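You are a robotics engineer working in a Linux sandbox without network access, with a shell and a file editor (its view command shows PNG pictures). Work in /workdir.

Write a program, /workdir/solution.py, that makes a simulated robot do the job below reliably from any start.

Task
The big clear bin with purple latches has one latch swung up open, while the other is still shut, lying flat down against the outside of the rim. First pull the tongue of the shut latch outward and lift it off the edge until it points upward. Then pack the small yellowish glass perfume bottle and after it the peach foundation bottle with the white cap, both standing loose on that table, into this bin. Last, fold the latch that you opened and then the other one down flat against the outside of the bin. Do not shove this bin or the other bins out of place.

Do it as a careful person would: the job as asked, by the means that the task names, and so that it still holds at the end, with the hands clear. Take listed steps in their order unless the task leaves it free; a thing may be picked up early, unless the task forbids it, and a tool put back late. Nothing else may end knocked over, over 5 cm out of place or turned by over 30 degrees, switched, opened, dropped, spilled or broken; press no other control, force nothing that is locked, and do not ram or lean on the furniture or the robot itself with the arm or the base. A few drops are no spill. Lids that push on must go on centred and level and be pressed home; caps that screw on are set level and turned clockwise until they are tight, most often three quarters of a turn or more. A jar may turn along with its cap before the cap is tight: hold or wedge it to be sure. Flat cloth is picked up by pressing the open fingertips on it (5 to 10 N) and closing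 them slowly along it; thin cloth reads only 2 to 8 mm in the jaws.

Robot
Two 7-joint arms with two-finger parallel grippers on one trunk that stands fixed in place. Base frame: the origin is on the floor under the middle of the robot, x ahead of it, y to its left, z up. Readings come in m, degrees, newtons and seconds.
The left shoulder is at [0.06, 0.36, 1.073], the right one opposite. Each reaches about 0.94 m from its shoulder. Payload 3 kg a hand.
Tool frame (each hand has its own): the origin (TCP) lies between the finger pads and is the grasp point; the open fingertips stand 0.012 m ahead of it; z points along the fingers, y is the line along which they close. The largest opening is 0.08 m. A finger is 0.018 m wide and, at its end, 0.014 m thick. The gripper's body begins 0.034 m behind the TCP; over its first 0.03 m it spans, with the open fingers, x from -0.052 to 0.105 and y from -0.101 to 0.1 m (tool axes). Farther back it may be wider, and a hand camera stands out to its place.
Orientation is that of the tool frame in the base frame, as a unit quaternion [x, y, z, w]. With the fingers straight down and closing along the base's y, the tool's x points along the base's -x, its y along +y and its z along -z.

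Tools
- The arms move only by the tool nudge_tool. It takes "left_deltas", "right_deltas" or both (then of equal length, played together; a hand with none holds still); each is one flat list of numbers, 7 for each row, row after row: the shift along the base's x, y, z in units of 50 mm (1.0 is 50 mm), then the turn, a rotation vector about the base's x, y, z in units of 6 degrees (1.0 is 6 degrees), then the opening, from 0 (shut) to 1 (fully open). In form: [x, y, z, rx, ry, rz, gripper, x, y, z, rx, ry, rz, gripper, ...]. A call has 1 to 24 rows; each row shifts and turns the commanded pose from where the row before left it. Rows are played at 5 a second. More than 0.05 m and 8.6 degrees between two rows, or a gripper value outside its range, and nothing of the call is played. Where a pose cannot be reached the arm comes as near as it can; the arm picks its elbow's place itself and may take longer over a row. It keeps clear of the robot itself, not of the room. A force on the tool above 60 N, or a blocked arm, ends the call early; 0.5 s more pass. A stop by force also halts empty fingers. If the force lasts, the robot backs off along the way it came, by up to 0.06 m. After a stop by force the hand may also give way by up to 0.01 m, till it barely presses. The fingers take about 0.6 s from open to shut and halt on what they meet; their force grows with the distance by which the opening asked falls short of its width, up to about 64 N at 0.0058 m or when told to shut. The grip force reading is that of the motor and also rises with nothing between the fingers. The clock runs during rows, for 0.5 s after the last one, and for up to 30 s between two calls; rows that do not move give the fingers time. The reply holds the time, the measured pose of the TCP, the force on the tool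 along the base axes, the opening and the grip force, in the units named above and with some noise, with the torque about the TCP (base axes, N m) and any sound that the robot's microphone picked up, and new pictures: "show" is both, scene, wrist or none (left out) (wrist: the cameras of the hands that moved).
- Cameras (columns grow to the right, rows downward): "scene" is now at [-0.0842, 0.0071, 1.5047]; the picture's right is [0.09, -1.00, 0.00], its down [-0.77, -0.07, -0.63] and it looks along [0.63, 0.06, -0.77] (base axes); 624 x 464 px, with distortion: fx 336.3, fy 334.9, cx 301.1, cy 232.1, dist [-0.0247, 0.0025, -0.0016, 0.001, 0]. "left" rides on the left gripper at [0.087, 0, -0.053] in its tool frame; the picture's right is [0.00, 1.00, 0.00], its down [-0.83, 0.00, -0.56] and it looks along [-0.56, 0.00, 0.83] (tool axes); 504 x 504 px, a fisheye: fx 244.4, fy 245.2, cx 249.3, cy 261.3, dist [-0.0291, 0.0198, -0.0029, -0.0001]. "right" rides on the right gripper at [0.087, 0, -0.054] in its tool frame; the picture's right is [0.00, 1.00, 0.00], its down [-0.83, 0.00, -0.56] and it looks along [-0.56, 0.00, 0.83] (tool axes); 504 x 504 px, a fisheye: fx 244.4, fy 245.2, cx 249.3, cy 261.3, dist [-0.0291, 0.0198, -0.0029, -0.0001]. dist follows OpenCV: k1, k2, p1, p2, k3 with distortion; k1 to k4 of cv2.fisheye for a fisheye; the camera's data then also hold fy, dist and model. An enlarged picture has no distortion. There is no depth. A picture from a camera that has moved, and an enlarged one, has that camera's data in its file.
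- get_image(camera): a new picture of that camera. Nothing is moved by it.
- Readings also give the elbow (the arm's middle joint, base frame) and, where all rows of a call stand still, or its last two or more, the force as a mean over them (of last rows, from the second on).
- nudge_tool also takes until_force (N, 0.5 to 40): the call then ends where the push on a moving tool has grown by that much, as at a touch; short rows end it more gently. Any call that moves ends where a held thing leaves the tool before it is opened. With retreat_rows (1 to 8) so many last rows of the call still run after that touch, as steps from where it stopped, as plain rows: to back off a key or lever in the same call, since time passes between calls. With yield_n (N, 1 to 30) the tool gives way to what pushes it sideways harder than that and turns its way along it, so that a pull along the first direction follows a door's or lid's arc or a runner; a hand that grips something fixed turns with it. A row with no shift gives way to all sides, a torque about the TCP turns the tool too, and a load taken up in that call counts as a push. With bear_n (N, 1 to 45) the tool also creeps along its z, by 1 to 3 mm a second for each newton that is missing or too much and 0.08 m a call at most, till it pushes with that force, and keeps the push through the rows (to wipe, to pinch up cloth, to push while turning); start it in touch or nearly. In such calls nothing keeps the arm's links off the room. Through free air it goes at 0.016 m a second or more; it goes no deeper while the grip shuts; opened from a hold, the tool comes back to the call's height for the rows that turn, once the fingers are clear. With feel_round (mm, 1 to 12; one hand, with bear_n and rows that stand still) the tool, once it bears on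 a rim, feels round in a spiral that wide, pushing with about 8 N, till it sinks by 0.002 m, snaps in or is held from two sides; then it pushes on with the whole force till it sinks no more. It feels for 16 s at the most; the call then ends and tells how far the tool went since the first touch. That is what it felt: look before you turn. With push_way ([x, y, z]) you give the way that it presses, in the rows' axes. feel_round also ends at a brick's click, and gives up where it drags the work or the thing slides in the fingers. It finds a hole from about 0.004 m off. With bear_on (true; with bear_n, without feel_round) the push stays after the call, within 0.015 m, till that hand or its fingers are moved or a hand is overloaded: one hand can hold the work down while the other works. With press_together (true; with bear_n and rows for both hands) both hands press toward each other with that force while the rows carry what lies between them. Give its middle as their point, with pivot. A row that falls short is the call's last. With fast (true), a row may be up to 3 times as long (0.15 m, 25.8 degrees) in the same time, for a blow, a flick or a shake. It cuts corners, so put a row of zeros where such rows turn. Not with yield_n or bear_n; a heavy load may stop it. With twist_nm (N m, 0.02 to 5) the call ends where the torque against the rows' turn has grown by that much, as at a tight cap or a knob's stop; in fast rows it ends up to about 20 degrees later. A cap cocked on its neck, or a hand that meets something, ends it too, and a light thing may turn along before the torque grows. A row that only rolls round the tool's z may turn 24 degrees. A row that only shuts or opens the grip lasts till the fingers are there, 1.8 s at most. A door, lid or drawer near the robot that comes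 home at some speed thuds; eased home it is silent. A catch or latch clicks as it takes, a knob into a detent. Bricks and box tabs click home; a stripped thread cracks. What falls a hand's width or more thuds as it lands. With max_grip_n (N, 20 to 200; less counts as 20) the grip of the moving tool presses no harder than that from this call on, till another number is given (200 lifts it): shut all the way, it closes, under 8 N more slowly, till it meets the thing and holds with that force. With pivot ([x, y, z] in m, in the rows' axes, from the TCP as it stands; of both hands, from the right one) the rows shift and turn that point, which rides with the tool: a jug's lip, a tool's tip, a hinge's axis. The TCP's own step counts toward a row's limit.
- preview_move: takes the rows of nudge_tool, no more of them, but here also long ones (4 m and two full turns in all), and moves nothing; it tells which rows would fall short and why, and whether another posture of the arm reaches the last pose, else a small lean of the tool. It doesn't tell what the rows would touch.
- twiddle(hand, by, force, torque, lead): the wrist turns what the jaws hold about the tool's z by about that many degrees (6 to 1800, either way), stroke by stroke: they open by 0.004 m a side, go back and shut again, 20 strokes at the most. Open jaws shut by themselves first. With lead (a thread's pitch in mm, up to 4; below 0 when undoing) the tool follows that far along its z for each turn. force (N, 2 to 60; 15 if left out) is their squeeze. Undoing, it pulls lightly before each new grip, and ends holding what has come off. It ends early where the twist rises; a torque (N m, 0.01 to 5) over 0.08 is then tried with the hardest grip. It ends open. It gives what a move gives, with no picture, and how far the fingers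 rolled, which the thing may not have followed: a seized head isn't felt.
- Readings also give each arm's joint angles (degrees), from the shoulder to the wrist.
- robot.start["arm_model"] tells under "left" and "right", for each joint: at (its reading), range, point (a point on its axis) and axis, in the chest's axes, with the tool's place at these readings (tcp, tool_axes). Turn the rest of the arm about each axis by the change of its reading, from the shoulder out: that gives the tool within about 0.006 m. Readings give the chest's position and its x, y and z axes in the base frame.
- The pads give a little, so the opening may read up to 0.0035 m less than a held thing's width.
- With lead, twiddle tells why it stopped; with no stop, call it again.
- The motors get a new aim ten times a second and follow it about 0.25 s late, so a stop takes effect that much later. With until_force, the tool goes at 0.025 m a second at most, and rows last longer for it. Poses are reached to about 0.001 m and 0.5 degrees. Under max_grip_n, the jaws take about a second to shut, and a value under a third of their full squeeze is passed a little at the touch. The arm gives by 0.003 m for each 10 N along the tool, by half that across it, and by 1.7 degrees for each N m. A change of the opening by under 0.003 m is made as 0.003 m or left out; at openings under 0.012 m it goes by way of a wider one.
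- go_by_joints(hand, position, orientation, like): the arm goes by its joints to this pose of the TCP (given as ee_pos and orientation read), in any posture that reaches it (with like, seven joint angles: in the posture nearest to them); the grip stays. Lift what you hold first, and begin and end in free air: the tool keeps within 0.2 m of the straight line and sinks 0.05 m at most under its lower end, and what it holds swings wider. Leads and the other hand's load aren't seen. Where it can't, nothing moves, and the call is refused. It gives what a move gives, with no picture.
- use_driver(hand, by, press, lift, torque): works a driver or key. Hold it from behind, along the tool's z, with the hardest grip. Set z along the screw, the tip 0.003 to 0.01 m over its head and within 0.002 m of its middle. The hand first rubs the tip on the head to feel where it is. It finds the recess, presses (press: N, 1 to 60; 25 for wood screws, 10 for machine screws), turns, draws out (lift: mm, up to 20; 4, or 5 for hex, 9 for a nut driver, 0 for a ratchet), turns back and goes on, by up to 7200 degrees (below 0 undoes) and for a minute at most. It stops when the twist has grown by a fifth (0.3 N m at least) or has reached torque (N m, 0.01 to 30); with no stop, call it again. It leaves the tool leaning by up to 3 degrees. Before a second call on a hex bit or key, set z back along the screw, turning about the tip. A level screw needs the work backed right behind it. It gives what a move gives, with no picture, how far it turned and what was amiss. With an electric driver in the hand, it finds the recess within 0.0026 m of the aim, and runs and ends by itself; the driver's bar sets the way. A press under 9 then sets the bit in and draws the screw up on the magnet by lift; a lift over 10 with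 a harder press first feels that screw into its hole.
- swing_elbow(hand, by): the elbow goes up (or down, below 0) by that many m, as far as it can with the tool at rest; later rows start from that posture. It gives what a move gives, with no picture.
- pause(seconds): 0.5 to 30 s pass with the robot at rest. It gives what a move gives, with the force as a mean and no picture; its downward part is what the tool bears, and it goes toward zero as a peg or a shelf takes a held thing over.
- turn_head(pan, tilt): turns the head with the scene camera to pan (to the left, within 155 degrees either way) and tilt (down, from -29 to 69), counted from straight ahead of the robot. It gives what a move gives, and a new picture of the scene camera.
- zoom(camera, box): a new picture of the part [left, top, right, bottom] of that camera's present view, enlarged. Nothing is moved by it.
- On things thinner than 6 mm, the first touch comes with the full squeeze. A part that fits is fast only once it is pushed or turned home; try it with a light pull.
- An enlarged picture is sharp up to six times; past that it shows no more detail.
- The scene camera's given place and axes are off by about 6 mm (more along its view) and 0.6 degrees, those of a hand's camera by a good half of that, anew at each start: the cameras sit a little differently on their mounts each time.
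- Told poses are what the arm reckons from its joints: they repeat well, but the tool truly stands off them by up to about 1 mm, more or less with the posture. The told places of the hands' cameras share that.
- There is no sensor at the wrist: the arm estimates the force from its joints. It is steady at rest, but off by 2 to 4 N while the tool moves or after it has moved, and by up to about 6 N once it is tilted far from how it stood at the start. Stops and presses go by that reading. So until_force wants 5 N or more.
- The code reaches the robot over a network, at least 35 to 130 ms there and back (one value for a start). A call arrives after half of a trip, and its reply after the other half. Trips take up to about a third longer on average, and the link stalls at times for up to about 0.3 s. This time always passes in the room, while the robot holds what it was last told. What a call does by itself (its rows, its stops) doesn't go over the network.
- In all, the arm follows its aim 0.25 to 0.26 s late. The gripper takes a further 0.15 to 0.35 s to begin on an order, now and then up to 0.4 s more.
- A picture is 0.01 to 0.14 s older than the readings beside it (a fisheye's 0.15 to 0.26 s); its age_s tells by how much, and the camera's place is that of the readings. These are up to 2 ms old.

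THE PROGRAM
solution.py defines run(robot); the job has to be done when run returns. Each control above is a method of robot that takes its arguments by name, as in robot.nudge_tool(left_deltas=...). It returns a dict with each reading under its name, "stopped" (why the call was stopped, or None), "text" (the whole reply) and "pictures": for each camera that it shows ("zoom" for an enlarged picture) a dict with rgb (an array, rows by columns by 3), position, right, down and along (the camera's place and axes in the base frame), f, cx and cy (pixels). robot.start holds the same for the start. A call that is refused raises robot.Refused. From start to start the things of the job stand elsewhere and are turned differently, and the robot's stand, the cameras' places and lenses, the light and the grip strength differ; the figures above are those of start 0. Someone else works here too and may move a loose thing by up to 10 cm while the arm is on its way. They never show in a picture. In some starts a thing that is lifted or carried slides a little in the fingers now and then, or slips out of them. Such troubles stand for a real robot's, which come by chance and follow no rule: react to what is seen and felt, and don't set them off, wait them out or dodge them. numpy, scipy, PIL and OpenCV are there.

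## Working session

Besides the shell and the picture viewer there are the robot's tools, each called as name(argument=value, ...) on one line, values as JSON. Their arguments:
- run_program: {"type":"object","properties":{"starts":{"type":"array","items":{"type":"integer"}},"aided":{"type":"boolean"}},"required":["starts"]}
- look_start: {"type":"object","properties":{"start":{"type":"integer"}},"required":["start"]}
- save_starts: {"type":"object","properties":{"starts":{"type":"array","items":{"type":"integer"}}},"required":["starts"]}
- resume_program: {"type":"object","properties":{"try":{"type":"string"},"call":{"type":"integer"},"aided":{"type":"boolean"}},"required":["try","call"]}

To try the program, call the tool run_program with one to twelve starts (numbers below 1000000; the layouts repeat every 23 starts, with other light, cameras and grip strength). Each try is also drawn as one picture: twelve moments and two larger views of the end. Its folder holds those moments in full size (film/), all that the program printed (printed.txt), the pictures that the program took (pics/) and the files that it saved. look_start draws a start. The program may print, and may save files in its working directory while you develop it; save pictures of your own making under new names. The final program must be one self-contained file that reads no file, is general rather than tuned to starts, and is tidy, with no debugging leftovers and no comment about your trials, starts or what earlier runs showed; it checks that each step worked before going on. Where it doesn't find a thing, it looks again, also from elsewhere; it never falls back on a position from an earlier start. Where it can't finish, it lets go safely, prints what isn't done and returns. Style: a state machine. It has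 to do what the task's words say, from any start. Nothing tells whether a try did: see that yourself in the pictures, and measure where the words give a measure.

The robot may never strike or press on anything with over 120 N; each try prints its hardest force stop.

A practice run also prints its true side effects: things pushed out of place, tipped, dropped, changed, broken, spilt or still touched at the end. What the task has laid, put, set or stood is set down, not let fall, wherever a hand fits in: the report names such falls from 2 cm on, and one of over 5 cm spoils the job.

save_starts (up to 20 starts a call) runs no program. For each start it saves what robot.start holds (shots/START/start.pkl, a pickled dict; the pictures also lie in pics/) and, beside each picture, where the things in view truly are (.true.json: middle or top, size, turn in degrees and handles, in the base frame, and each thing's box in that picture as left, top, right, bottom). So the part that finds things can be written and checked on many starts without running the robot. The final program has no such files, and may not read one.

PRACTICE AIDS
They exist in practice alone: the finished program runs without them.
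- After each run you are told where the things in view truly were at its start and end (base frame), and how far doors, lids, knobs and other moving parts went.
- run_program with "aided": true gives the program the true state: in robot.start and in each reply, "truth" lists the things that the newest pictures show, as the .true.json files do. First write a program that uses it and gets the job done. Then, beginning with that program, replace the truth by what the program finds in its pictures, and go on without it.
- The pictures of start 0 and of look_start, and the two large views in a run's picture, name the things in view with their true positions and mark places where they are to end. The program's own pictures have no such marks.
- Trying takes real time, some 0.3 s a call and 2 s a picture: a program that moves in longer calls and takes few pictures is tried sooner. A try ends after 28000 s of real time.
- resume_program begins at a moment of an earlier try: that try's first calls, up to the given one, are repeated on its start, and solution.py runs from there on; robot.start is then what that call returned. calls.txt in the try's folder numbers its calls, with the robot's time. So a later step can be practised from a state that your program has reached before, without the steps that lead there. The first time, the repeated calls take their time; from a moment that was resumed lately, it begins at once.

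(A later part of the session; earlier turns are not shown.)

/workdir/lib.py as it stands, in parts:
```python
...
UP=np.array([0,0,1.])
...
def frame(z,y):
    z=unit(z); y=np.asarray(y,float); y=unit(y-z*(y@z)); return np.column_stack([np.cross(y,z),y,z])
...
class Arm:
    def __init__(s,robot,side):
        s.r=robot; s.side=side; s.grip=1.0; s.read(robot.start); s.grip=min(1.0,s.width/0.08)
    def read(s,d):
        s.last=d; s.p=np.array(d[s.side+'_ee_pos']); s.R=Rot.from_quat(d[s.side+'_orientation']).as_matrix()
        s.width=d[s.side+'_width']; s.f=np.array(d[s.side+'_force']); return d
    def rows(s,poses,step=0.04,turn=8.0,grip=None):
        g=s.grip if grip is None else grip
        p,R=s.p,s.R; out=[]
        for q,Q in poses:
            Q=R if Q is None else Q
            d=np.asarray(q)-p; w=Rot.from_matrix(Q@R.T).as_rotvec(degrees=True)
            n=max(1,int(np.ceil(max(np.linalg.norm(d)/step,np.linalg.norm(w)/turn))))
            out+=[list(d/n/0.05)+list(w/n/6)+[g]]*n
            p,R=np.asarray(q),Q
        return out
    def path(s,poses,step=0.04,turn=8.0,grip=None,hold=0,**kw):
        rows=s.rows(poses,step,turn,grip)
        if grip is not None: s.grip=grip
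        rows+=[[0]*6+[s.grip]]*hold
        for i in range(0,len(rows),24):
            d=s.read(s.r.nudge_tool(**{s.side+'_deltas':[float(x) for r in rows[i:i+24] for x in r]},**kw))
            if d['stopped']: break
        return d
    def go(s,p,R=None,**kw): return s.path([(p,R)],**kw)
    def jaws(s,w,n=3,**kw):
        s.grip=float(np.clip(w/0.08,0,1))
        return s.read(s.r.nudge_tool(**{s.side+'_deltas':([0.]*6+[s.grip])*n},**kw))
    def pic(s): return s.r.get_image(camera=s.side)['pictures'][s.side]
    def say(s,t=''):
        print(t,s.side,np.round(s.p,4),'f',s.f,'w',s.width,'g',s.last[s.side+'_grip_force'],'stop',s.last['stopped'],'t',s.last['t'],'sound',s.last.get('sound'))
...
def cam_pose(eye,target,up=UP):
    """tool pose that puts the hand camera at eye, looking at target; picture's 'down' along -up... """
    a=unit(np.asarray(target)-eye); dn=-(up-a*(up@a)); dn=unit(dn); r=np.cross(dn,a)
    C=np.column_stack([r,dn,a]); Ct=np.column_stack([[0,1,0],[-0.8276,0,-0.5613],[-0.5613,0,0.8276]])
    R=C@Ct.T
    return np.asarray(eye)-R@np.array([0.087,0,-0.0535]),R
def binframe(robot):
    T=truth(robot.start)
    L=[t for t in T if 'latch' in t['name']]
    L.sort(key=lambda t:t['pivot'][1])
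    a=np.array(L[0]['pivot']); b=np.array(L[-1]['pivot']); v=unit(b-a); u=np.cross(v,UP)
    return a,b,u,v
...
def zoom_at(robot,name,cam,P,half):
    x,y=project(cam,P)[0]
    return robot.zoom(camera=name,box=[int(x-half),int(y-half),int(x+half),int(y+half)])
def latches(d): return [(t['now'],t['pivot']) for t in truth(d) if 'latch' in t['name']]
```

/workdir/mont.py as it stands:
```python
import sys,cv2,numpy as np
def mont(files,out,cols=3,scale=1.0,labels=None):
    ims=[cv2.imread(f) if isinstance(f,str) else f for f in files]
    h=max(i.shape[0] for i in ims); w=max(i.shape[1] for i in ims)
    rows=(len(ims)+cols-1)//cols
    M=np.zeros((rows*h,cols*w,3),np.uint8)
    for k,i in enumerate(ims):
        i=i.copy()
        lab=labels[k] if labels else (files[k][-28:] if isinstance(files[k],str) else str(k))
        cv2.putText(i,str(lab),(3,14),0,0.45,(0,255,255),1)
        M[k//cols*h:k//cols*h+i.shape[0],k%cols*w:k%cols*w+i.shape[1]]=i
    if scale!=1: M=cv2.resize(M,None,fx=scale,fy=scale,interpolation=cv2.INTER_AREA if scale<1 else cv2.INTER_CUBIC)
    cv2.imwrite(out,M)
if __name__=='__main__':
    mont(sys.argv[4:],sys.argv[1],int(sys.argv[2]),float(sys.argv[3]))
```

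View /workdir/v/a.png

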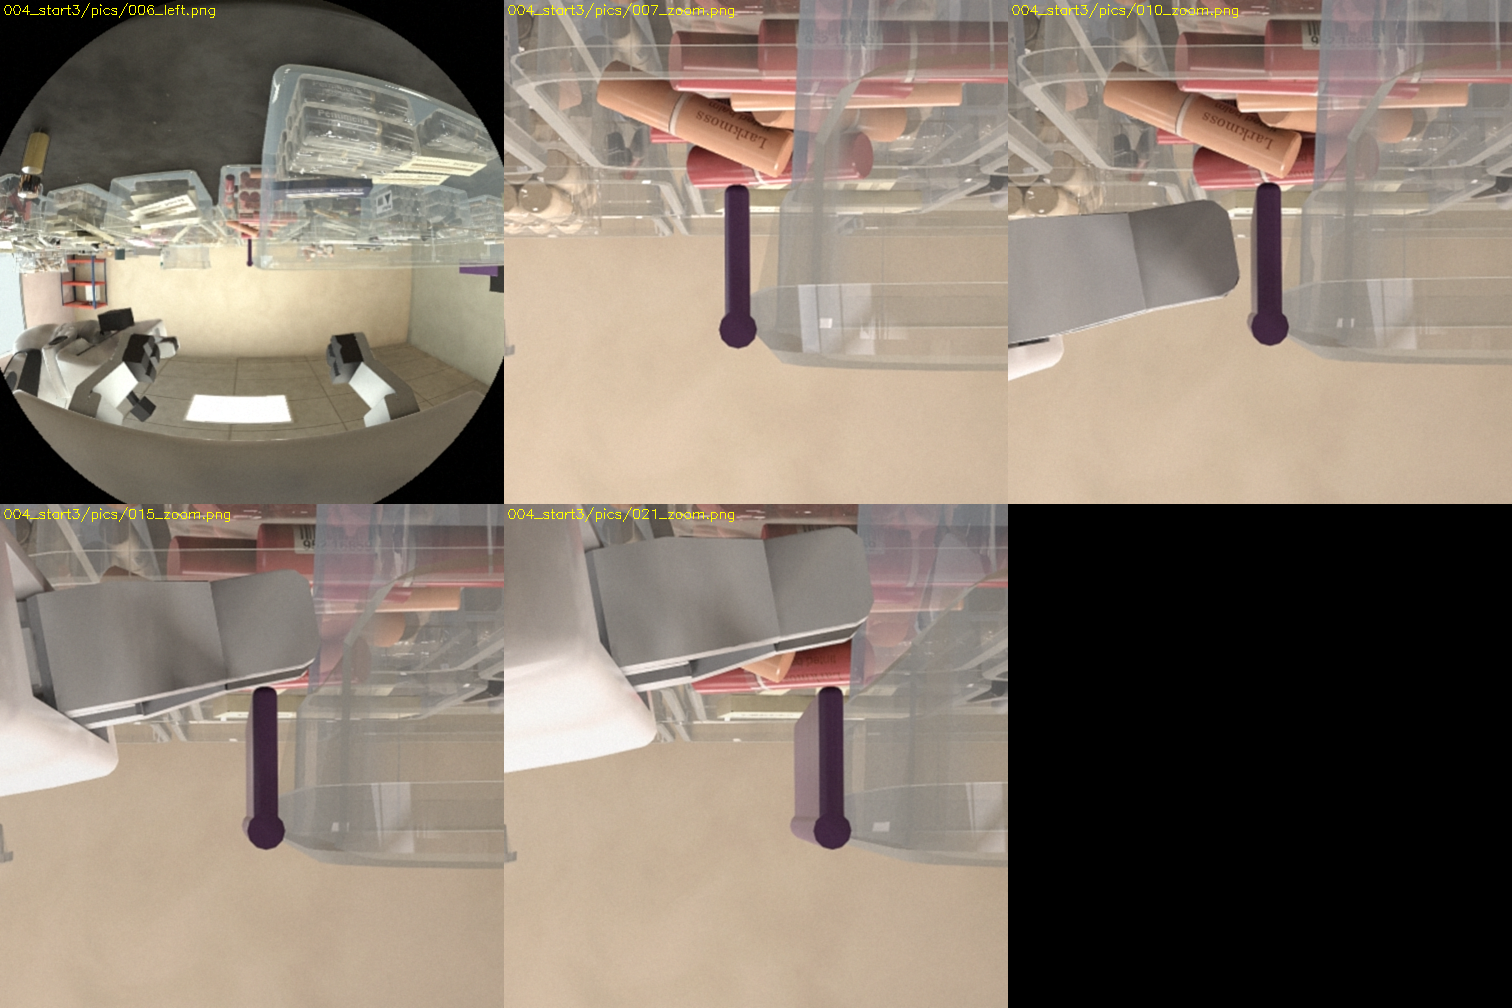

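```bash
cd /workdir; cat > e3.py <<'E'
def run(robot):
    a,b,u,v=binframe(robot)
    Rr=Arm(robot,'right'); Ll=Arm(robot,'left')
    rel=lambda p:np.round(1000*np.array([(p-a)@u,(p-a)@v,(p-a)[2]]),1)
    al=np.radians(10); z=np.cos(al)*v-np.sin(al)*UP
    R=frame(z,u); X=R[:,0]
    Rr.go(a-0.1*v+0.1*UP,R,grip=0)
    p,Q=cam_pose(a-0.27*u-0.005*v,a-0.005*v,up=-UP)
    Ll.path([(p+0.15*UP,Q),(p,Q)])
    cam=Ll.pic()
    def tcp(cv,ch): return a+cv*0.001*v+ch*0.001*UP-0.008*z-0.005*X   # corner centre -> tcp
    Rr.go(tcp(-20,-30),R,hold=2)
    Rr.go(tcp(3,-30),R,step=0.005,hold=3); Rr.say()
    for cv,ch in [(3,-27.5),(3,-26.5),(3,-25.5),(2,-24.5),(0,-24),(-2,-23.5),(-4,-22.5),(-7,-21),(-10,-19),(-14,-15),(-17,-9),(-18,-3),(-17,3),(-15,9),(-11,14),(-7,16),(-5,16)]:
        Rr.go(tcp(cv,ch),R,step=0.002,hold=3)
        d=zoom_at(robot,'left',cam,a-0.005*UP-0.01*v,42); print((cv,ch),rel(Rr.p+0.008*z+0.005*X),Rr.f,Rr.last['right_ft_torque'],latches(d),[l for l in Rr.last['text'].split('\n') if 'sound' in l or 'hear' in l])
E
cat lib.py e3.py > solution.py
```

```text
(no output)
```

run_program(starts=[3], aided=true)

```text
start 3: the program ran to its end; ended at 41 s after 39 calls; force stops 0; side effects: bin latched was pushed out of place; bin latched latch1 is still touched; picture: runs/005_start3/film.png
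truly, at the start (base frame, m): purple bin latch middle [0.719, 0.103, 0.901], turned to 0.0 degrees (shut 0.0, open 180.0); slim perfume bottle middle [0.655, -0.178, 0.778], turned -2.0 degrees; brow kit bin middle [0.719, 0.291, 0.823], turned 0.0 degrees; peach foundation bottle middle [0.648, -0.33, 0.792], turned -46.0 degrees; purple bin latch middle [0.72, 0.479, 0.918], turned to 180.0 degrees (shut 0.0, open 180.0)
truly, at the end (base frame, m): purple bin latch middle [0.719, 0.097, 0.945], turned to -0.0 degrees (shut 0.0, open 180.0); slim perfume bottle middle [0.655, -0.178, 0.778], turned -2.0 degrees; brow kit bin middle [0.72, 0.274, 0.843], turned 0.0 degrees; peach foundation bottle middle [0.648, -0.33, 0.792], turned -46.0 degrees; purple bin latch middle [0.72, 0.473, 0.914], turned to 180.0 degrees (shut 0.0, open 180.0); navy brow kit middle [0.751, 0.181, 0.846], turned 108.0 degrees; mascara bag middle [0.774, 0.187, 0.821], turned 90.0 degrees; mascara bag middle [0.666, 0.188, 0.821], turned 86.0 degrees; mascara bag middle [0.775, 0.184, 0.785], turned 91.0 degrees; mascara bag middle [0.665, 0.185, 0.785], turned 89.0 degrees; blush lip balm middle [0.902, 0.153, 0.826], turned -5.0 degrees; blush lip balm middle [0.928, 0.124, 0.826], turned 164.0 degrees; peach lip balm middle [0.881, 0.147, 0.746], turned 0.0 degrees; lip balm bag middle [0.936, 0.126, 0.796], turned 2.0 degrees; peach lip balm middle [0.962, 0.144, 0.826], turned 8.0 degrees; cream brow kit middle [0.75, 0.324, 0.792], turned 111.0 degrees
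truly, parts that move: purple bin latch turns from 0 (shut) to 180 (open) degrees: 0 at the start, 0 to 0 on the way, 0 at the end; purple bin latch turns from 0 (shut) to 180 (open) degrees: 180 at the start, 180 to 180 on the way, 180 at the end; purple bin latch turns from 0 (shut) to 180 (open) degrees: 0.1 at the start, 0.1 to 0.1 on the way, 0.1 at the end; purple bin latch turns from 0 (shut) to 180 (open) degrees: 180 at the start, 180 to 180 on the way, 180 at the end; purple bin latch turns from 0 (shut) to 180 (open) degrees: 0.1 at the start, 0.1 to 0.1 on the way, 0.1 at the end; purple bin latch turns from 0 (shut) to 180 (open) degrees: 180 at the start, 180 to 180 on the way, 180 at the end; purple bin latch turns from 0 (shut) to 180 (open) degrees: 0.1 at the start, 0.1 to 0.1 on the way, 0.1 at the end; purple bin latch turns from 0 (shut) to 180 (open) degrees: 180 at the start, 180 to 180 on the way, 180 at the end
 right [0.7189 0.0976 0.8764] f [-0.2  2.2  0.8] w 0.0 g 27.7 stop None t 10.7 sound None
(3, -27.5) [ -0.1   2.9 -27.7] [-1.7  2.3 -0.3] [-0.15, 0.0, -0.11] [(0.0, [0.719, 0.103, 0.91]), (180.0, [0.72, 0.479, 0.91])] []
(3, -26.5) [ -0.1   2.9 -27.6] [-1.8  1.9 -3.4] [-0.1, 0.02, -0.2] [(0.0, [0.719, 0.103, 0.91]), (180.0, [0.72, 0.479, 0.91])] []
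(3, -25.5) [ -0.2   3.5 -25.4] [-1.6  3.2 -5.9] [-0.03, 0.02, -0.12] [(0.1, [0.719, 0.104, 0.912]), (180.0, [0.72, 0.48, 0.91])] []
(2, -24.5) [  0.4   1.8 -24.2] [-2.7  3.  -4.7] [-0.16, -0.01, -0.23] [(0.1, [0.719, 0.102, 0.913]), (180.0, [0.72, 0.478, 0.909])] []
(0, -24) [ -0.1   0.  -24.3] [-1.1  4.5 -5.4] [-0.14, 0.01, -0.05] [(0.1, [0.719, 0.101, 0.913]), (180.0, [0.72, 0.477, 0.909])] []
(-2, -23.5) [  0.3  -1.6 -23.2] [-1.3  3.8 -4.9] [-0.17, -0.03, -0.12] [(0.1, [0.719, 0.099, 0.914]), (180.0, [0.72, 0.475, 0.909])] []
(-4, -22.5) [ -0.4  -4.4 -22.4] [ 0.3  6.5 -4.8] [-0.16, 0.08, 0.0] [(0.1, [0.718, 0.097, 0.915]), (180.0, [0.72, 0.473, 0.909])] []
(-7, -21) [  0.5  -7.1 -21.3] [-0.5  3.9 -3.9] [-0.17, 0.05, -0.16] [(0.0, [0.719, 0.094, 0.916]), (180.0, [0.72, 0.47, 0.909])] []
(-10, -19) [ -0.3  -9.9 -18.6] [-1.4  4.5 -4.3] [-0.21, -0.02, -0.2] [(0.1, [0.718, 0.091, 0.918]), (180.0, [0.72, 0.467, 0.909])] []
(-14, -15) [ -0.1 -13.9 -15.2] [-1.6  4.6 -5.2] [-0.11, 0.01, -0.14] [(0.1, [0.719, 0.088, 0.922]), (180.0, [0.72, 0.464, 0.909])] []
(-17, -9) [  0.2 -17.   -9.3] [-0.8  3.5 -5.3] [-0.14, 0.0, -0.01] [(0.1, [0.719, 0.085, 0.928]), (180.0, [0.72, 0.461, 0.908])] []
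(-18, -3) [  0.1 -18.2  -3.5] [ 0.   4.9 -5.6] [-0.11, 0.07, 0.03] [(0.1, [0.719, 0.084, 0.934]), (180.0, [0.72, 0.459, 0.908])] []
(-17, 3) [  0.3 -17.8   3.3] [-1.8  3.3 -4.6] [-0.12, -0.02, -0.14] [(0.1, [0.719, 0.085, 0.94]), (180.0, [0.72, 0.46, 0.907])] []
(-15, 9) [ -0.8 -15.2   8.6] [-1.5  1.  -4.9] [-0.11, -0.01, -0.08] [(0.0, [0.718, 0.088, 0.946]), (180.0, [0.72, 0.462, 0.906])] []
(-11, 14) [ -0.1 -11.5  14.4] [-2.6  0.6 -3.2] [-0.21, -0.13, -0.16] [(-0.0, [0.719, 0.092, 0.951]), (180.0, [0.72, 0.465, 0.906])] []
(-7, 16) [ 0.5 -7.  15.7] [-2.6 -0.1 -2.1] [-0.35, -0.14, -0.16] [(-0.0, [0.719, 0.097, 0.952]), (180.0, [0.72, 0.47, 0.906])] []
(-5, 16) [ 0.1 -5.1 16.1] [-0.4  0.1 -2.9] [-0.25, -0.12, 0.09] [(-0.0, [0.719, 0.099, 0.953]), (180.0, [0.72, 0.472, 0.906])] []
```

```bash
cd /workdir; cat > e4.py <<'E'
def run(robot):
    a,b,u,v=binframe(robot)
    Rr=Arm(robot,'right'); Ll=Arm(robot,'left')
    rel=lambda p:np.round(1000*np.array([(p-a)@u,(p-a)@v,(p-a)[2]]),1)
    al=np.radians(10); z=np.cos(al)*v-np.sin(al)*UP
    R=frame(z,u); X=R[:,0]
    Rr.go(a-0.1*v+0.1*UP,R,grip=0)
    def tcp(cv,ch): return a+cv*0.001*v+ch*0.001*UP-0.008*z-0.005*X   # corner centre -> tcp
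    Rr.go(tcp(-20,-30),R,hold=2)
    Rr.go(tcp(3,-30),R,step=0.005,hold=3); Rr.say()
    be=np.radians(35); zl=-np.cos(be)*UP-np.sin(be)*v
    Q=frame(zl,u)
    print(Q)
    tip=a+0.012*v+0.003*UP
    Ll.go(tip-0.012*zl+0.1*UP+0.05*v,Q,grip=0); Ll.say(); print(Ll.last['text'])
    Ll.go(tip-0.012*zl+0.012*UP,Q,step=0.02,hold=2); Ll.say(); print(Ll.last['text'])
    Ll.go(Ll.p-0.02*UP,Q,step=0.002,until_force=6); Ll.say(); print(rel(Ll.p+0.012*zl))
    Ll.path([],hold=10,bear_n=20,bear_on=True,push_way=[0,0,-1],show='both'); Ll.say(); print(Ll.last['text'])
    Rr.read(Ll.last); Rr.say()
    for cv,ch in [(3,-27.5),(3,-26),(2,-25),(1,-24.5),(0,-24),(-1,-24),(-2,-23.5),(-4,-22.5),(-7,-21),(-10,-19),(-14,-15),(-17,-9),(-18,-3)]:
        Rr.go(tcp(cv,ch),R,step=0.002,hold=3)
        d=robot.get_image(camera='right'); print((cv,ch),rel(Rr.p+0.008*z+0.005*X),Rr.f,Rr.last['left_force'],latches(d),Rr.last['stopped'],[l for l in Rr.last['text'].split('\n') if 'sound' in l or 'hear' in l])
    Ll.read(Rr.last); Ll.go(Ll.p+0.1*UP+0.1*v,Q)
    for cv,ch in [(-17,3),(-15,9),(-11,14),(-7,16),(-5,16)]:
        Rr.go(tcp(cv,ch),R,step=0.002,hold=3)
        d=robot.get_image(camera='right'); print((cv,ch),rel(Rr.p+0.008*z+0.005*X),Rr.f,Rr.last['left_force'],latches(d),Rr.last['stopped'],[l for l in Rr.last['text'].split('\n') if 'sound' in l or 'hear' in l])
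E
cat lib.py e4.py > solution.py
```

```text
(no output)
```

run_program(starts=[3], aided=true)

```text
start 3: the program ran to its end; ended at 52 s after 44 calls; force stops 1, the hardest at 60 N; side effects: bin latched was pushed out of place; bin latched latch1 is still touched; picture: runs/006_start3/film.png
truly, at the start (base frame, m): purple bin latch middle [0.719, 0.103, 0.901], turned to 0.0 degrees (shut 0.0, open 180.0); slim perfume bottle middle [0.655, -0.178, 0.778], turned -2.0 degrees; brow kit bin middle [0.719, 0.291, 0.823], turned 0.0 degrees; peach foundation bottle middle [0.648, -0.33, 0.792], turned -46.0 degrees; purple bin latch middle [0.72, 0.479, 0.918], turned to 180.0 degrees (shut 0.0, open 180.0)
truly, at the end (base frame, m): purple bin latch middle [0.719, 0.099, 0.944], turned to -0.0 degrees (shut 0.0, open 180.0); slim perfume bottle middle [0.655, -0.178, 0.778], turned -2.0 degrees; brow kit bin middle [0.72, 0.276, 0.843], turned 0.0 degrees; peach foundation bottle middle [0.648, -0.33, 0.792], turned -46.0 degrees; purple bin latch middle [0.721, 0.474, 0.914], turned to 180.0 degrees (shut 0.0, open 180.0); navy brow kit middle [0.752, 0.185, 0.845], turned 109.0 degrees; mascara bag middle [0.774, 0.185, 0.821], turned 91.0 degrees; mascara bag middle [0.667, 0.188, 0.821], turned 87.0 degrees; mascara bag middle [0.774, 0.181, 0.786], turned 91.0 degrees; mascara bag middle [0.665, 0.183, 0.785], turned 90.0 degrees; blush lip balm middle [0.902, 0.153, 0.826], turned -5.0 degrees; blush lip balm middle [0.928, 0.124, 0.826], turned 164.0 degrees; peach lip balm middle [0.881, 0.147, 0.746], turned 0.0 degrees; lip balm bag middle [0.936, 0.126, 0.796], turned 2.0 degrees; cream brow kit middle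 [0.751, 0.327, 0.792], turned 112.0 degrees; cream brow kit middle [0.68, 0.337, 0.791], turned 108.0 degrees
truly, parts that move: purple bin latch turns from 0 (shut) to 180 (open) degrees: 0 at the start, 0 to 0.2 on the way, 0.2 at the end; purple bin latch turns from 0 (shut) to 180 (open) degrees: 180 at the start, 180 to 180 on the way, 180 at the end; purple bin latch turns from 0 (shut) to 180 (open) degrees: 0.1 at the start, 0.1 to 0.4 on the way, 0.4 at the end; purple bin latch turns from 0 (shut) to 180 (open) degrees: 180 at the start, 180 to 180 on the way, 180 at the end; purple bin latch turns from 0 (shut) to 180 (open) degrees: 0.3 at the start, 0.3 to 0.3 on the way, 0.3 at the end; purple bin latch turns from 0 (shut) to 180 (open) degrees: 180 at the start, 180 to 180 on the way, 180 at the end; purple bin latch turns from 0 (shut) to 180 (open) degrees: 0.4 at the start, 0.4 to 0.4 on the way, 0.4 at the end; purple bin latch turns from 0 (shut) to 180 (open) degrees: 180 at the start, 180 to 180 on the way, 180 at the end
 0.103, 0.91]), (180.0, [0.72, 0.479, 0.91])] None []
(3, -26) [  0.1   2.6 -27.7] [-1.1  2.2 -6. ] [-5.7, 2.2, 20.5] [(-0.0, [0.719, 0.103, 0.91]), (180.0, [0.72, 0.479, 0.91])] None []
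(2, -25) [  0.7   2.6 -27.6] [  0.6   2.1 -12.6] [-4.7, 1.8, 20.3] [(0.2, [0.719, 0.103, 0.91]), (180.0, [0.72, 0.479, 0.91])] None []
(1, -24.5) [  0.2   0.6 -27.3] [  4.3   4.5 -22. ] [-3.7, -0.2, 19.1] [(0.4, [0.719, 0.101, 0.91]), (180.0, [0.72, 0.477, 0.91])] None []
(0, -24) [  0.1  -0.2 -26.8] [  5.6   5.  -24.4] [-4.1, -1.0, 19.8] [(0.3, [0.719, 0.1, 0.91]), (180.0, [0.72, 0.476, 0.91])] None []
(-1, -24) [ -0.4  -0.8 -24.6] [  7.4   6.5 -26.4] [-5.6, -1.5, 21.2] [(0.4, [0.719, 0.1, 0.912]), (180.0, [0.72, 0.476, 0.909])] None []
(-2, -23.5) [  0.   -1.  -23.4] [  6.7   6.9 -27.6] [-6.1, -1.6, 20.6] [(0.4, [0.719, 0.1, 0.914]), (180.0, [0.72, 0.476, 0.909])] None []
(-4, -22.5) [  0.   -5.1 -21.4] [ 0.  -0.7 -2.8] [0.6, 1.0, -2.3] [(-0.0, [0.719, 0.098, 0.915]), (180.0, [0.721, 0.474, 0.909])] stopped in row 4 (right hand): the force on the tool passed its limit at 60 N (the readings are from after the stop); the commanded pose is now the measured one []
(-7, -21) [ -0.4  -6.5 -24. ] [ 0.1  4.9 -3.4] [0.8, 0.6, -2.4] [(0.1, [0.719, 0.096, 0.913]), (180.0, [0.721, 0.472, 0.909])] None []
(-10, -19) [ -0.1 -10.  -18.8] [-2.   4.5 -4.3] [1.0, 0.5, -2.4] [(0.1, [0.719, 0.093, 0.918]), (180.0, [0.721, 0.469, 0.909])] None []
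(-14, -15) [ -0.1 -13.8 -14.9] [-1.9  4.  -4.2] [0.9, 0.6, -2.5] [(0.1, [0.72, 0.09, 0.922]), (180.0, [0.721, 0.465, 0.909])] None []
(-17, -9) [ -0.2 -17.5  -8.4] [-2.2  4.5 -4.2] [1.0, 0.5, -2.2] [(0.1, [0.719, 0.087, 0.929]), (180.0, [0.721, 0.462, 0.908])] None []
(-18, -3) [ -0.  -17.6  -3.7] [-1.   4.7 -5. ] [1.1, 0.5, -2.3] [(0.1, [0.72, 0.087, 0.933]), (180.0, [0.721, 0.462, 0.908])] None []
(-17, 3) [ -0.  -17.    3.6] [-1.4  4.5 -4.5] [1.1, -0.1, -1.7] [(0.1, [0.72, 0.088, 0.94]), (180.0, [0.721, 0.463, 0.907])] None []
(-15, 9) [  0.3 -15.3   9.1] [-0.5  2.4 -4.9] [1.2, -0.1, -1.6] [(0.1, [0.72, 0.09, 0.946]), (180.0, [0.721, 0.464, 0.906])] None []
(-11, 14) [ -0.  -11.8  14.4] [-1.3  1.5 -3.2] [1.3, 0.1, -2.0] [(-0.0, [0.72, 0.094, 0.951]), (180.0, [0.721, 0.467, 0.906])] None []
(-7, 16) [-0.1 -6.9 15.5] [-1.8  0.9 -2.7] [1.4, 0.1, -1.9] [(-0.0, [0.72, 0.099, 0.952]), (180.0, [0.721, 0.472, 0.906])] None []
(-5, 16) [-0.3 -5.3 15.8] [-0.1  0.2 -3.4] [1.4, 0.0, -1.9] [(-0.0, [0.719, 0.1, 0.952]), (180.0, [0.721, 0.473, 0.906])] None []
```

```bash
cd /workdir; grep -v "^chest\|^head\|elbow" runs/006_start3/printed.txt | head -70 | cut -c1-300; ls runs/006_start3/pics | grep png | head -20; python3 mont.py v/a.png 3 1 $(ls runs/006_start3/pics/*.png | grep -v 000_ | head -6)
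```

```text
 right [0.7191 0.0975 0.8768] f [-1.6  2.4  1.7] w 0.0 g 27.3 stop None t 7.8 sound None
[[ 2.17858816e-03  9.99996463e-01 -1.52546385e-03]
 [ 8.19149147e-01 -2.65956506e-03 -5.73574408e-01]
 [-5.73576436e-01  3.47741703e-20 -8.19152044e-01]]
 left [0.7195 0.172  1.0218] f [ 0.7 -0.4 -2.6] w 0.0 g 25.5 stop None t 11.0 sound None
t: 11.0
left_ee_pos: [0.7195, 0.172, 1.0218]
left_orientation: [0.677, 0.672, -0.213, 0.213]
left_force: [0.7, -0.4, -2.6]
left_ft_torque: [-0.13, 0.07, -0.09]
left_width: 0.0
left_grip_force: 25.5
left_joint angles: [10.0, 24.8, -1.9, 95.6, 41.3, 61.4, -103.2]
right_ee_pos: [0.7189, 0.0975, 0.8768]
right_orientation: [0.544, 0.54, 0.454, -0.456]
right_force: [-1.8, 3.3, 0.2]
right_ft_torque: [-0.1, 0.02, -0.27]
right_width: 0.0
right_grip_force: 28.3
right_joint angles: [13.5, 59.2, 15.9, 74.6, 87.8, 58.0, 47.5]
left joints allow a turn about the tool's z of: [110.0, -230.0]
 left [0.7186 0.1214 0.9345] f [ 0.9  0.6 -1.2] w 0.0 g 25.3 stop None t 13.2 sound None
t: 13.2
left_ee_pos: [0.7186, 0.1214, 0.9345]
left_orientation: [0.673, 0.675, -0.213, 0.213]
left_force: [0.9, 0.6, -1.2]
left_mean force: [1.1, 0.49, -1.16]
left_ft_torque: [0.04, 0.05, -0.18]
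left_width: 0.0
left_grip_force: 25.3
left_joint angles: [12.4, 32.5, 1.4, 96.5, 44.6, 51.2, -105.2]
right_ee_pos: [0.7189, 0.0976, 0.8769]
right_orientation: [0.544, 0.54, 0.454, -0.456]
right_force: [-1.4, 2.7, 0.6]
right_mean force: [-1.3, 2.74, 0.55]
right_ft_torque: [-0.14, 0.01, -0.17]
right_width: 0.0
right_grip_force: 28.1
right_joint angles: [13.5, 59.2, 15.9, 74.6, 87.8, 58.0, 47.5]
left joints allow a turn about the tool's z of: [160.0, -230.0]
 left [0.7186 0.1219 0.924 ] f [ 1.5  1.7 -0.5] w 0.0 g 25.2 stop stopped in row 9 (left hand): the force on the tool changed by as much as was asked; the commanded pose now lies on the row's line, as far along as the tool got t 15.7 sound None
[-0.5 12.   4.2]
 left [0.7186 0.1216 0.924 ] f [-6.4  2.5 20.6] w 0.0 g 24.6 stop None t 18.3 sound None
t: 18.3
left_ee_pos: [0.7186, 0.1216, 0.924]
left_orientation: [0.674, 0.674, -0.213, 0.214]
left_force: [-6.4, 2.5, 20.6]
left_mean force: [-5.46, 2.43, 17.98]
left_still pressing with: 20
left_ft_torque: [-0.15, 0.2, -0.28]
left_width: 0.0
left_grip_force: 24.6
left_joint angles: [12.0, 33.7, 1.9, 96.3, 44.9, 50.5, -106.1]
right_ee_pos: [0.7183, 0.0977, 0.8774]
right_orientation: [0.543, 0.54, 0.453, -0.456]
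right_force: [-0.6, 2.4, 0.6]
right_mean force: [-0.63, 2.42, 0.59]
right_ft_torque: [-0.16, 0.04, -0.1]
right_width: 0.0
right_grip_force: 27.8
right_joint angles: [13.5, 59.2, 15.9, 74.6, 87.8, 58.0, 47.5]
left joints allow a turn about the tool's z of: [150.0, -230.0]
 right [0.7183 0.0977 0.8774] f [-0.6  2.4  0.6] w 0.0 g 27.8 stop None t 18.3 sound None
(3, -27.5) [ -0.2   2.6 -27.8] [-1.7  3.1 -1.1] [-6.3, 2.4, 20.4] [(0.0, [0.719, 0.103, 0.91]), (180.0, [0.72, 0.479, 0.91])] None []
(3, -26) [  0.1   2.6 -27.7] [-1.1  2.2 -6. ] [-5.7, 2.2, 20.5] [(-0.0, [0.719, 0.103, 0.91]), (180.0, [0.72, 0.479, 0.91])] None []
(2, -25) [  0.7   2.6 -27.6] [  0.6   2.1 -12.6] [-4.7, 1.8, 20.3] [(0.2, [0.719, 0.103, 0.91]), (180.0, [0.72, 0.479, 0.91])] None []
(1, -24.5) [  0.2   0.6 -27.3] [  4.3   4.5 -22. ] [-3.7, -0.2, 19.1] [(0.4, [0.719, 0.101, 0.91]), (180.0, [0.72, 0.477, 0.91])] None []
(0, -24) [  0.1  -0.2 -26.8] [  5.6   5.  -24.4] [-4.1, -1.0, 19.8] [(0.3, [0.719, 0.1, 0.91]), (180.0, [0.72, 0.476, 0.91])] None []
(-1, -24) [ -0.4  -0.8 -24.6] [  7.4   6.5 -26.4] [-5.6, -1.5, 21.2] [(0.4, [0.719, 0.1, 0.912]), (180.0, [0.72, 0.476, 0.909])] None []
(-2, -23.5) [  0.   -1.  -23.4] [  6.7   6.9 -27.6] [-6.1, -1.6, 20.6] [(0.4, [0.719, 0.1, 0.914]), (180.0, [0.72, 0.476, 0.909])] None []
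000_left.png
000_right.png
000_scene.png
009_left.png
009_scene.png
011_right.png
013_right.png
015_right.png
018_right.png
020_right.png
022_right.png
024_right.png
027_right.png
029_right.png
031_right.png
034_right.png
036_right.png
038_right.png
042_right.png
044_right.png
```

View /workdir/v/a.png

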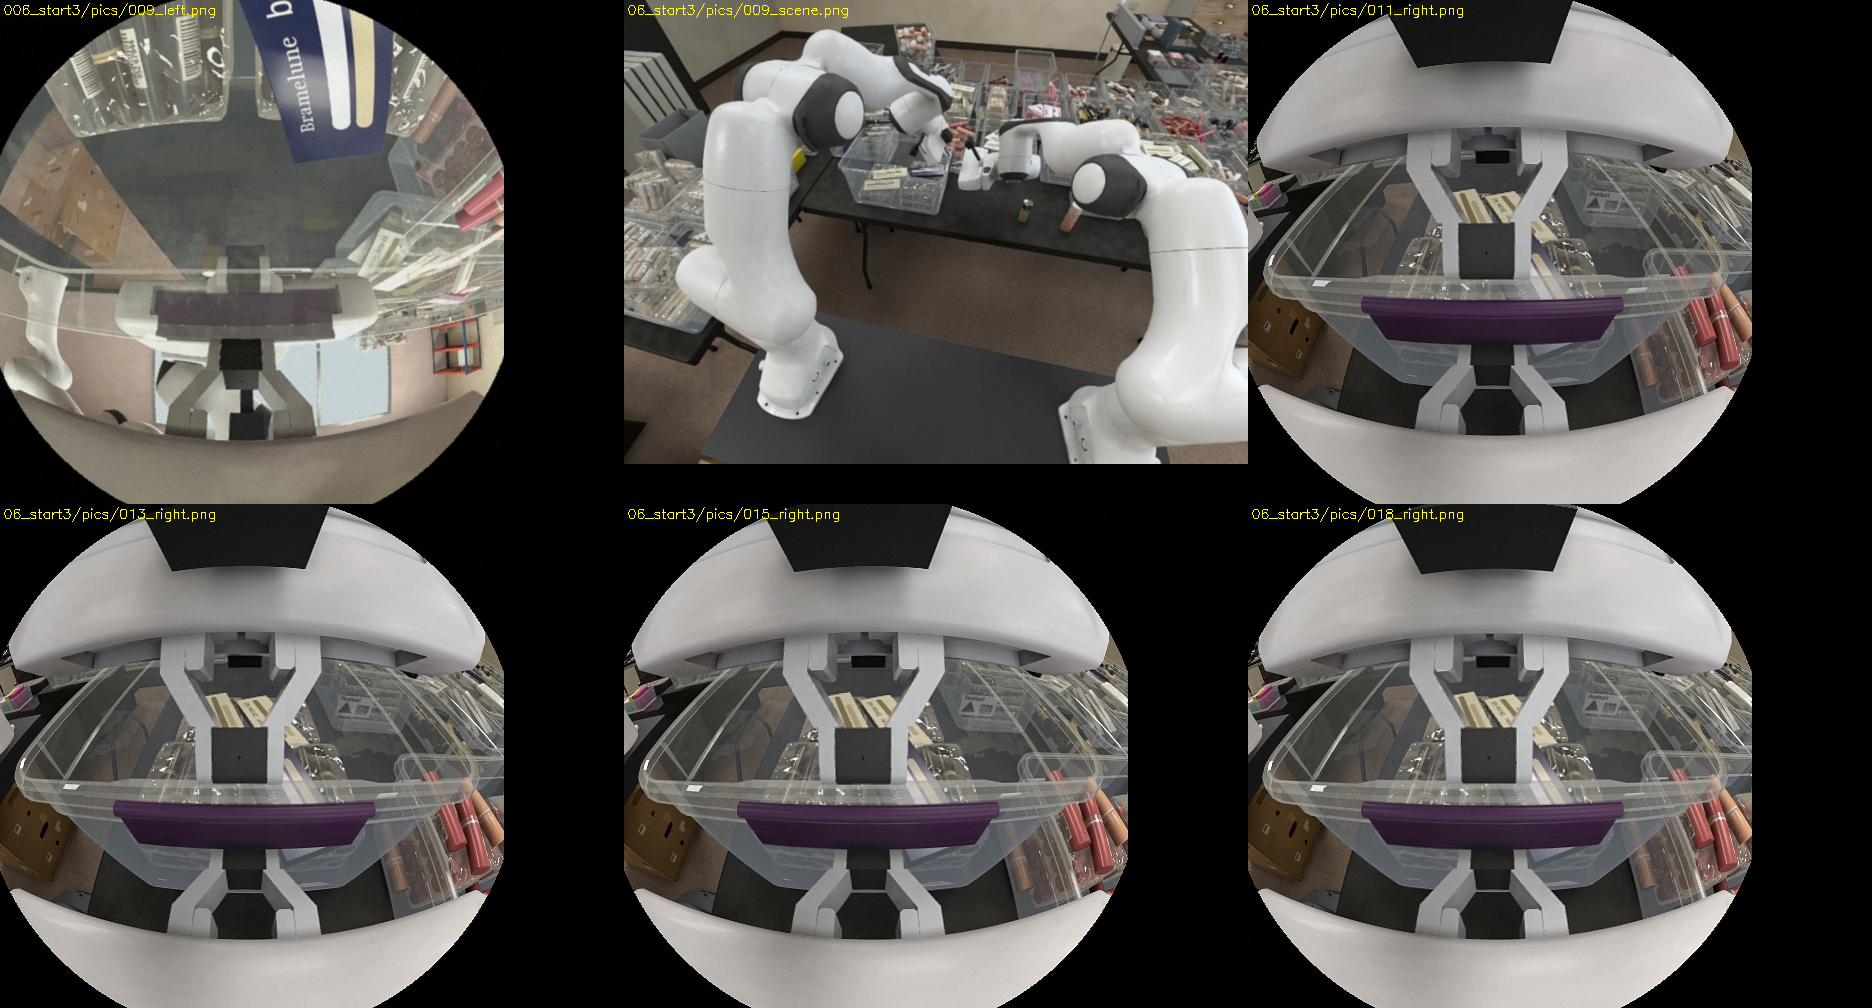

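```bash
cd /workdir; cat > tr2.py <<'E'
import json,pickle,numpy as np
def truth(s):
    T={}
    for c in ['scene','left','right']:
        d=json.load(open(f'shots/{s}/pics/000_{c}.true.json'))
        for t in d['things']: T[(t['name'],tuple(t['centre']))]=t
    T=list(T.values())
    L=sorted([t for t in T if 'latch' in t['name']],key=lambda t:t['now'])
    a=np.array(L[0]['pivot']);b=np.array(L[1]['pivot']); v=(b-a)/np.linalg.norm(b-a); u=np.cross(v,[0,0,1])
    return T,a,b,u,v
if __name__=='__main__':
  for s in range(23):
    T,a,b,u,v=truth(s)
    o=f'{s:2d} a={a} yaw={np.degrees(np.arctan2(u[1],u[0])):5.1f} '
    for n in ['perfume','foundation']:
        t=[t for t in T if n in t['name']][0]; d=np.array(t['centre'])-a
        o+=f' {n[:4]} u={d@u:6.3f} w={-d@v:5.3f}'
    c=(a+b)/2
    print(o)
    for t in T:
        if 'brow kit' in t['name'] and 'bin' not in t['name'] and s<23:
            d=np.array(t['centre'])-c; print('       ',t['name'],np.round([d@u,d@v,d[2]+0.177],3),round(t['yaw']-np.degrees(np.arctan2(u[1],u[0]))))
E
python3 tr2.py
```

```text
 0 a=[ 0.701 -0.128  0.913] yaw= -1.5  perf u= 0.012 w=0.209 foun u=-0.093 w=0.118
        cream brow kit [-0.04   0.065  0.046] 108
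        cream brow kit [0.031 0.055 0.046] 112
 1 a=[0.72  0.071 0.926] yaw=  4.1  perf u=-0.086 w=0.050 foun u=-0.148 w=0.371
        white brow kit [ 0.208 -0.355  0.066] 97
        navy brow kit [ 0.032 -0.094  0.082] 108
        cream brow kit [ 0.202 -0.349  0.048] -96
        white brow kit [ 0.25  -0.352  0.087] 67
 2 a=[ 0.502 -0.426  0.926] yaw=-49.9  perf u= 0.163 w=0.283 foun u= 0.045 w=0.365
 3 a=[0.719 0.103 0.91 ] yaw= -0.2  perf u=-0.063 w=0.281 foun u=-0.070 w=0.433
 4 a=[0.706 0.111 0.909] yaw=  6.3  perf u=-0.004 w=0.211 foun u= 0.032 w=0.341
        cream brow kit [-0.041  0.065  0.046] 108
 5 a=[0.726 0.125 0.918] yaw=  4.9  perf u= 0.033 w=0.389 foun u= 0.082 w=0.300
        cream brow kit [-0.041  0.065  0.046] 107
        cream brow kit [0.031 0.054 0.046] 111
        navy brow kit [ 0.031 -0.094  0.082] 108
 6 a=[0.702 0.042 0.91 ] yaw= -2.7  perf u=-0.122 w=0.335 foun u=-0.150 w=0.146
        cream brow kit [-0.04   0.064  0.046] 108
 7 a=[0.689 0.168 0.913] yaw=  5.3  perf u= 0.045 w=0.177 foun u=-0.075 w=0.409
 8 a=[0.708 0.112 0.915] yaw= 17.2  perf u=-0.243 w=0.427 foun u=-0.022 w=0.180
        cream brow kit [-0.04   0.065  0.046] 108
 9 a=[0.681 0.113 0.927] yaw= -4.1  perf u= 0.085 w=0.452 foun u= 0.005 w=0.235
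10 a=[0.642 0.02  0.907] yaw=  1.8  perf u= 0.060 w=0.213 foun u=-0.067 w=0.388
        cream brow kit [-0.04   0.064  0.046] 107
        cream brow kit [0.031 0.054 0.046] 111
        navy brow kit [ 0.031 -0.095  0.082] 108
11 a=[0.712 0.031 0.918] yaw= -3.8  perf u=-0.054 w=0.412 foun u= 0.062 w=0.143
        cream brow kit [-0.04   0.064  0.046] 108
12 a=[0.757 0.    0.924] yaw= -3.5  perf u=-0.105 w=0.504 foun u=-0.013 w=0.410
        cream brow kit [-0.041  0.064  0.046] 108
        cream brow kit [0.03  0.054 0.046] 112
        navy brow kit [ 0.031 -0.095  0.082] 108
13 a=[0.691 0.099 0.925] yaw=  5.2  perf u= 0.018 w=0.099 foun u=-0.158 w=0.144
14 a=[0.706 0.068 0.914] yaw=  0.6  perf u=-0.040 w=0.542 foun u= 0.001 w=0.299
        cream brow kit [-0.04   0.064  0.046] 107
        cream brow kit [0.031 0.054 0.046] 111
15 a=[0.654 0.014 0.919] yaw= -4.7  perf u=-0.055 w=0.427 foun u= 0.138 w=0.327
        cream brow kit [-0.04   0.064  0.046] 108
16 a=[0.693 0.134 0.918] yaw=  3.4  perf u=-0.108 w=0.431 foun u=-0.151 w=0.337
        cream brow kit [-0.04   0.065  0.046] 108
        cream brow kit [0.03  0.054 0.046] 112
        navy brow kit [ 0.032 -0.095  0.082] 108
17 a=[0.728 0.08  0.914] yaw= -2.3  perf u=-0.075 w=0.116 foun u=-0.068 w=0.381
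        cream brow kit [-0.04   0.064  0.046] 107
18 a=[0.722 0.104 0.923] yaw=  1.4  perf u= 0.104 w=0.407 foun u=-0.059 w=0.351
        cream brow kit [-0.04   0.065  0.046] 108
19 a=[0.64  0.071 0.918] yaw= -8.4  perf u= 0.062 w=0.376 foun u= 0.189 w=0.141
20 a=[ 0.685 -0.041  0.922] yaw= -4.6  perf u= 0.119 w=0.307 foun u= 0.040 w=0.208
21 a=[0.634 0.113 0.927] yaw= -4.0  perf u= 0.062 w=0.421 foun u=-0.067 w=0.441
22 a=[0.603 0.075 0.923] yaw=-10.9  perf u= 0.034 w=0.317 foun u= 0.114 w=0.335
        cream brow kit [-0.04   0.065  0.046] 108
```

```bash
cd /workdir; python3 - <<'E'
s=open('lib.py').read()
s=s.replace("""s.read(robot.start); s.grip=min(1.0,s.width/0.08)""","""s.read(robot.start); s.grip=min(1.0,s.width/0.08); s.cp,s.cR=s.p,s.R""")
s=s.replace("p,R=s.p,s.R; out=[]","p,R=s.cp,s.cR; out=[]")
s=s.replace("""            if d['stopped']: break
        return d""","""            if d['stopped']: break
        for q,Q in poses: s.cp=np.asarray(q); s.cR=s.cR if Q is None else Q
        if d['stopped'] or 'bear_n' in kw or 'yield_n' in kw: s.cp,s.cR=s.p,s.R
        return d""")
s+='''
def extra(d): return [l for l in d['text'].split('\\n') if not l.startswith(('left','right','chest','head','t:'))]
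'''
open('lib.py','w').write(s)
E
cat > e5.py <<'E'
def run(robot):
    a,b,u,v=binframe(robot)
    Rr=Arm(robot,'right'); Ll=Arm(robot,'left')
    rel=lambda p:np.round(1000*np.array([(p-a)@u,(p-a)@v,(p-a)[2]]),1)
    P=lambda q:a+0.001*(q[0]*v+q[1]*UP)
    def ori(al):
        al=np.radians(al); return frame(np.cos(al)*v-np.sin(al)*UP,np.sin(al)*v+np.cos(al)*UP)
    p,Q=cam_pose(a-0.33*u-0.005*v,a-0.005*v,up=-UP)
    al0=20; dep=5.5
    r=np.radians(al0); tipplane=22.3*np.sin(r)+dep
    U=np.array([(tipplane+3*np.sin(r))/np.cos(r),3.0])
    def pinch(phi):
        f=np.radians(phi); T=22.3*np.array([-np.sin(f),-np.cos(f)]); d=U-T; L=np.linalg.norm(d)
        al=np.arctan2(d[0],d[1])-np.arcsin(dep/L); z=np.array([np.cos(al),-np.sin(al)]); y=np.array([np.sin(al),np.cos(al)])
        w=np.sqrt(L*L-dep*dep)
        return P(U-y*w/2-12*z),ori(np.degrees(al)),w
    p0,R0,w=pinch(0); print(U,w,rel(p0))
    Rr.go(p0-0.06*R0[:,2]+0.08*UP,R0,grip=0.55)
    Rr.go(p0-0.04*R0[:,2],R0,hold=2); Rr.pic()
    Rr.go(p0,R0,step=0.01,hold=2); Rr.say(); cam=Rr.pic(); zoom_at(robot,'right',cam,a-0.01*UP-0.01*u,70)
    Rr.jaws(0,max_grip_n=40); Rr.say(); d=zoom_at(robot,'right',cam,a-0.01*UP-0.01*u,70); print(latches(d))
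    for phi in [5,10,15,20,30,40,50]:
        p,R,w=pinch(phi)
        Rr.go(p,R,step=0.002,turn=2,hold=2); cam=Rr.pic(); d=zoom_at(robot,'right',cam,a-0.01*UP-0.01*u,70)
        print(phi,round(w,1),Rr.width,rel(Rr.p)-rel(p),Rr.f,Rr.last['right_ft_torque'],latches(d),Rr.last['stopped'],extra(Rr.last))
    Rr.jaws(0.05); d=zoom_at(robot,'right',cam,a-0.01*UP-0.01*u,70); print(latches(d))
    Rr.go(Rr.cp-0.06*Rr.cR[:,2]);d=robot.get_image(camera='right'); print(latches(d))
    # other latch: push outward
    D=frame(-UP,v)
    Ll.go(b+0.1*UP-0.03*v,D,grip=0); Ll.go(b+0.024*UP-0.02*v,D,hold=2); Ll.say()
    for s in [-16,-14,-12,-9,-6,-3,0,4]:
        Ll.go(b+0.024*UP+0.001*s*v,D,step=0.002,hold=2); d=robot.get_image(camera='left'); print(s,Ll.f,latches(d),extra(Ll.last))
    Ll.go(Ll.cp+0.1*UP)
E
cat lib.py e5.py > solution.py
```

```text
(no output)
```

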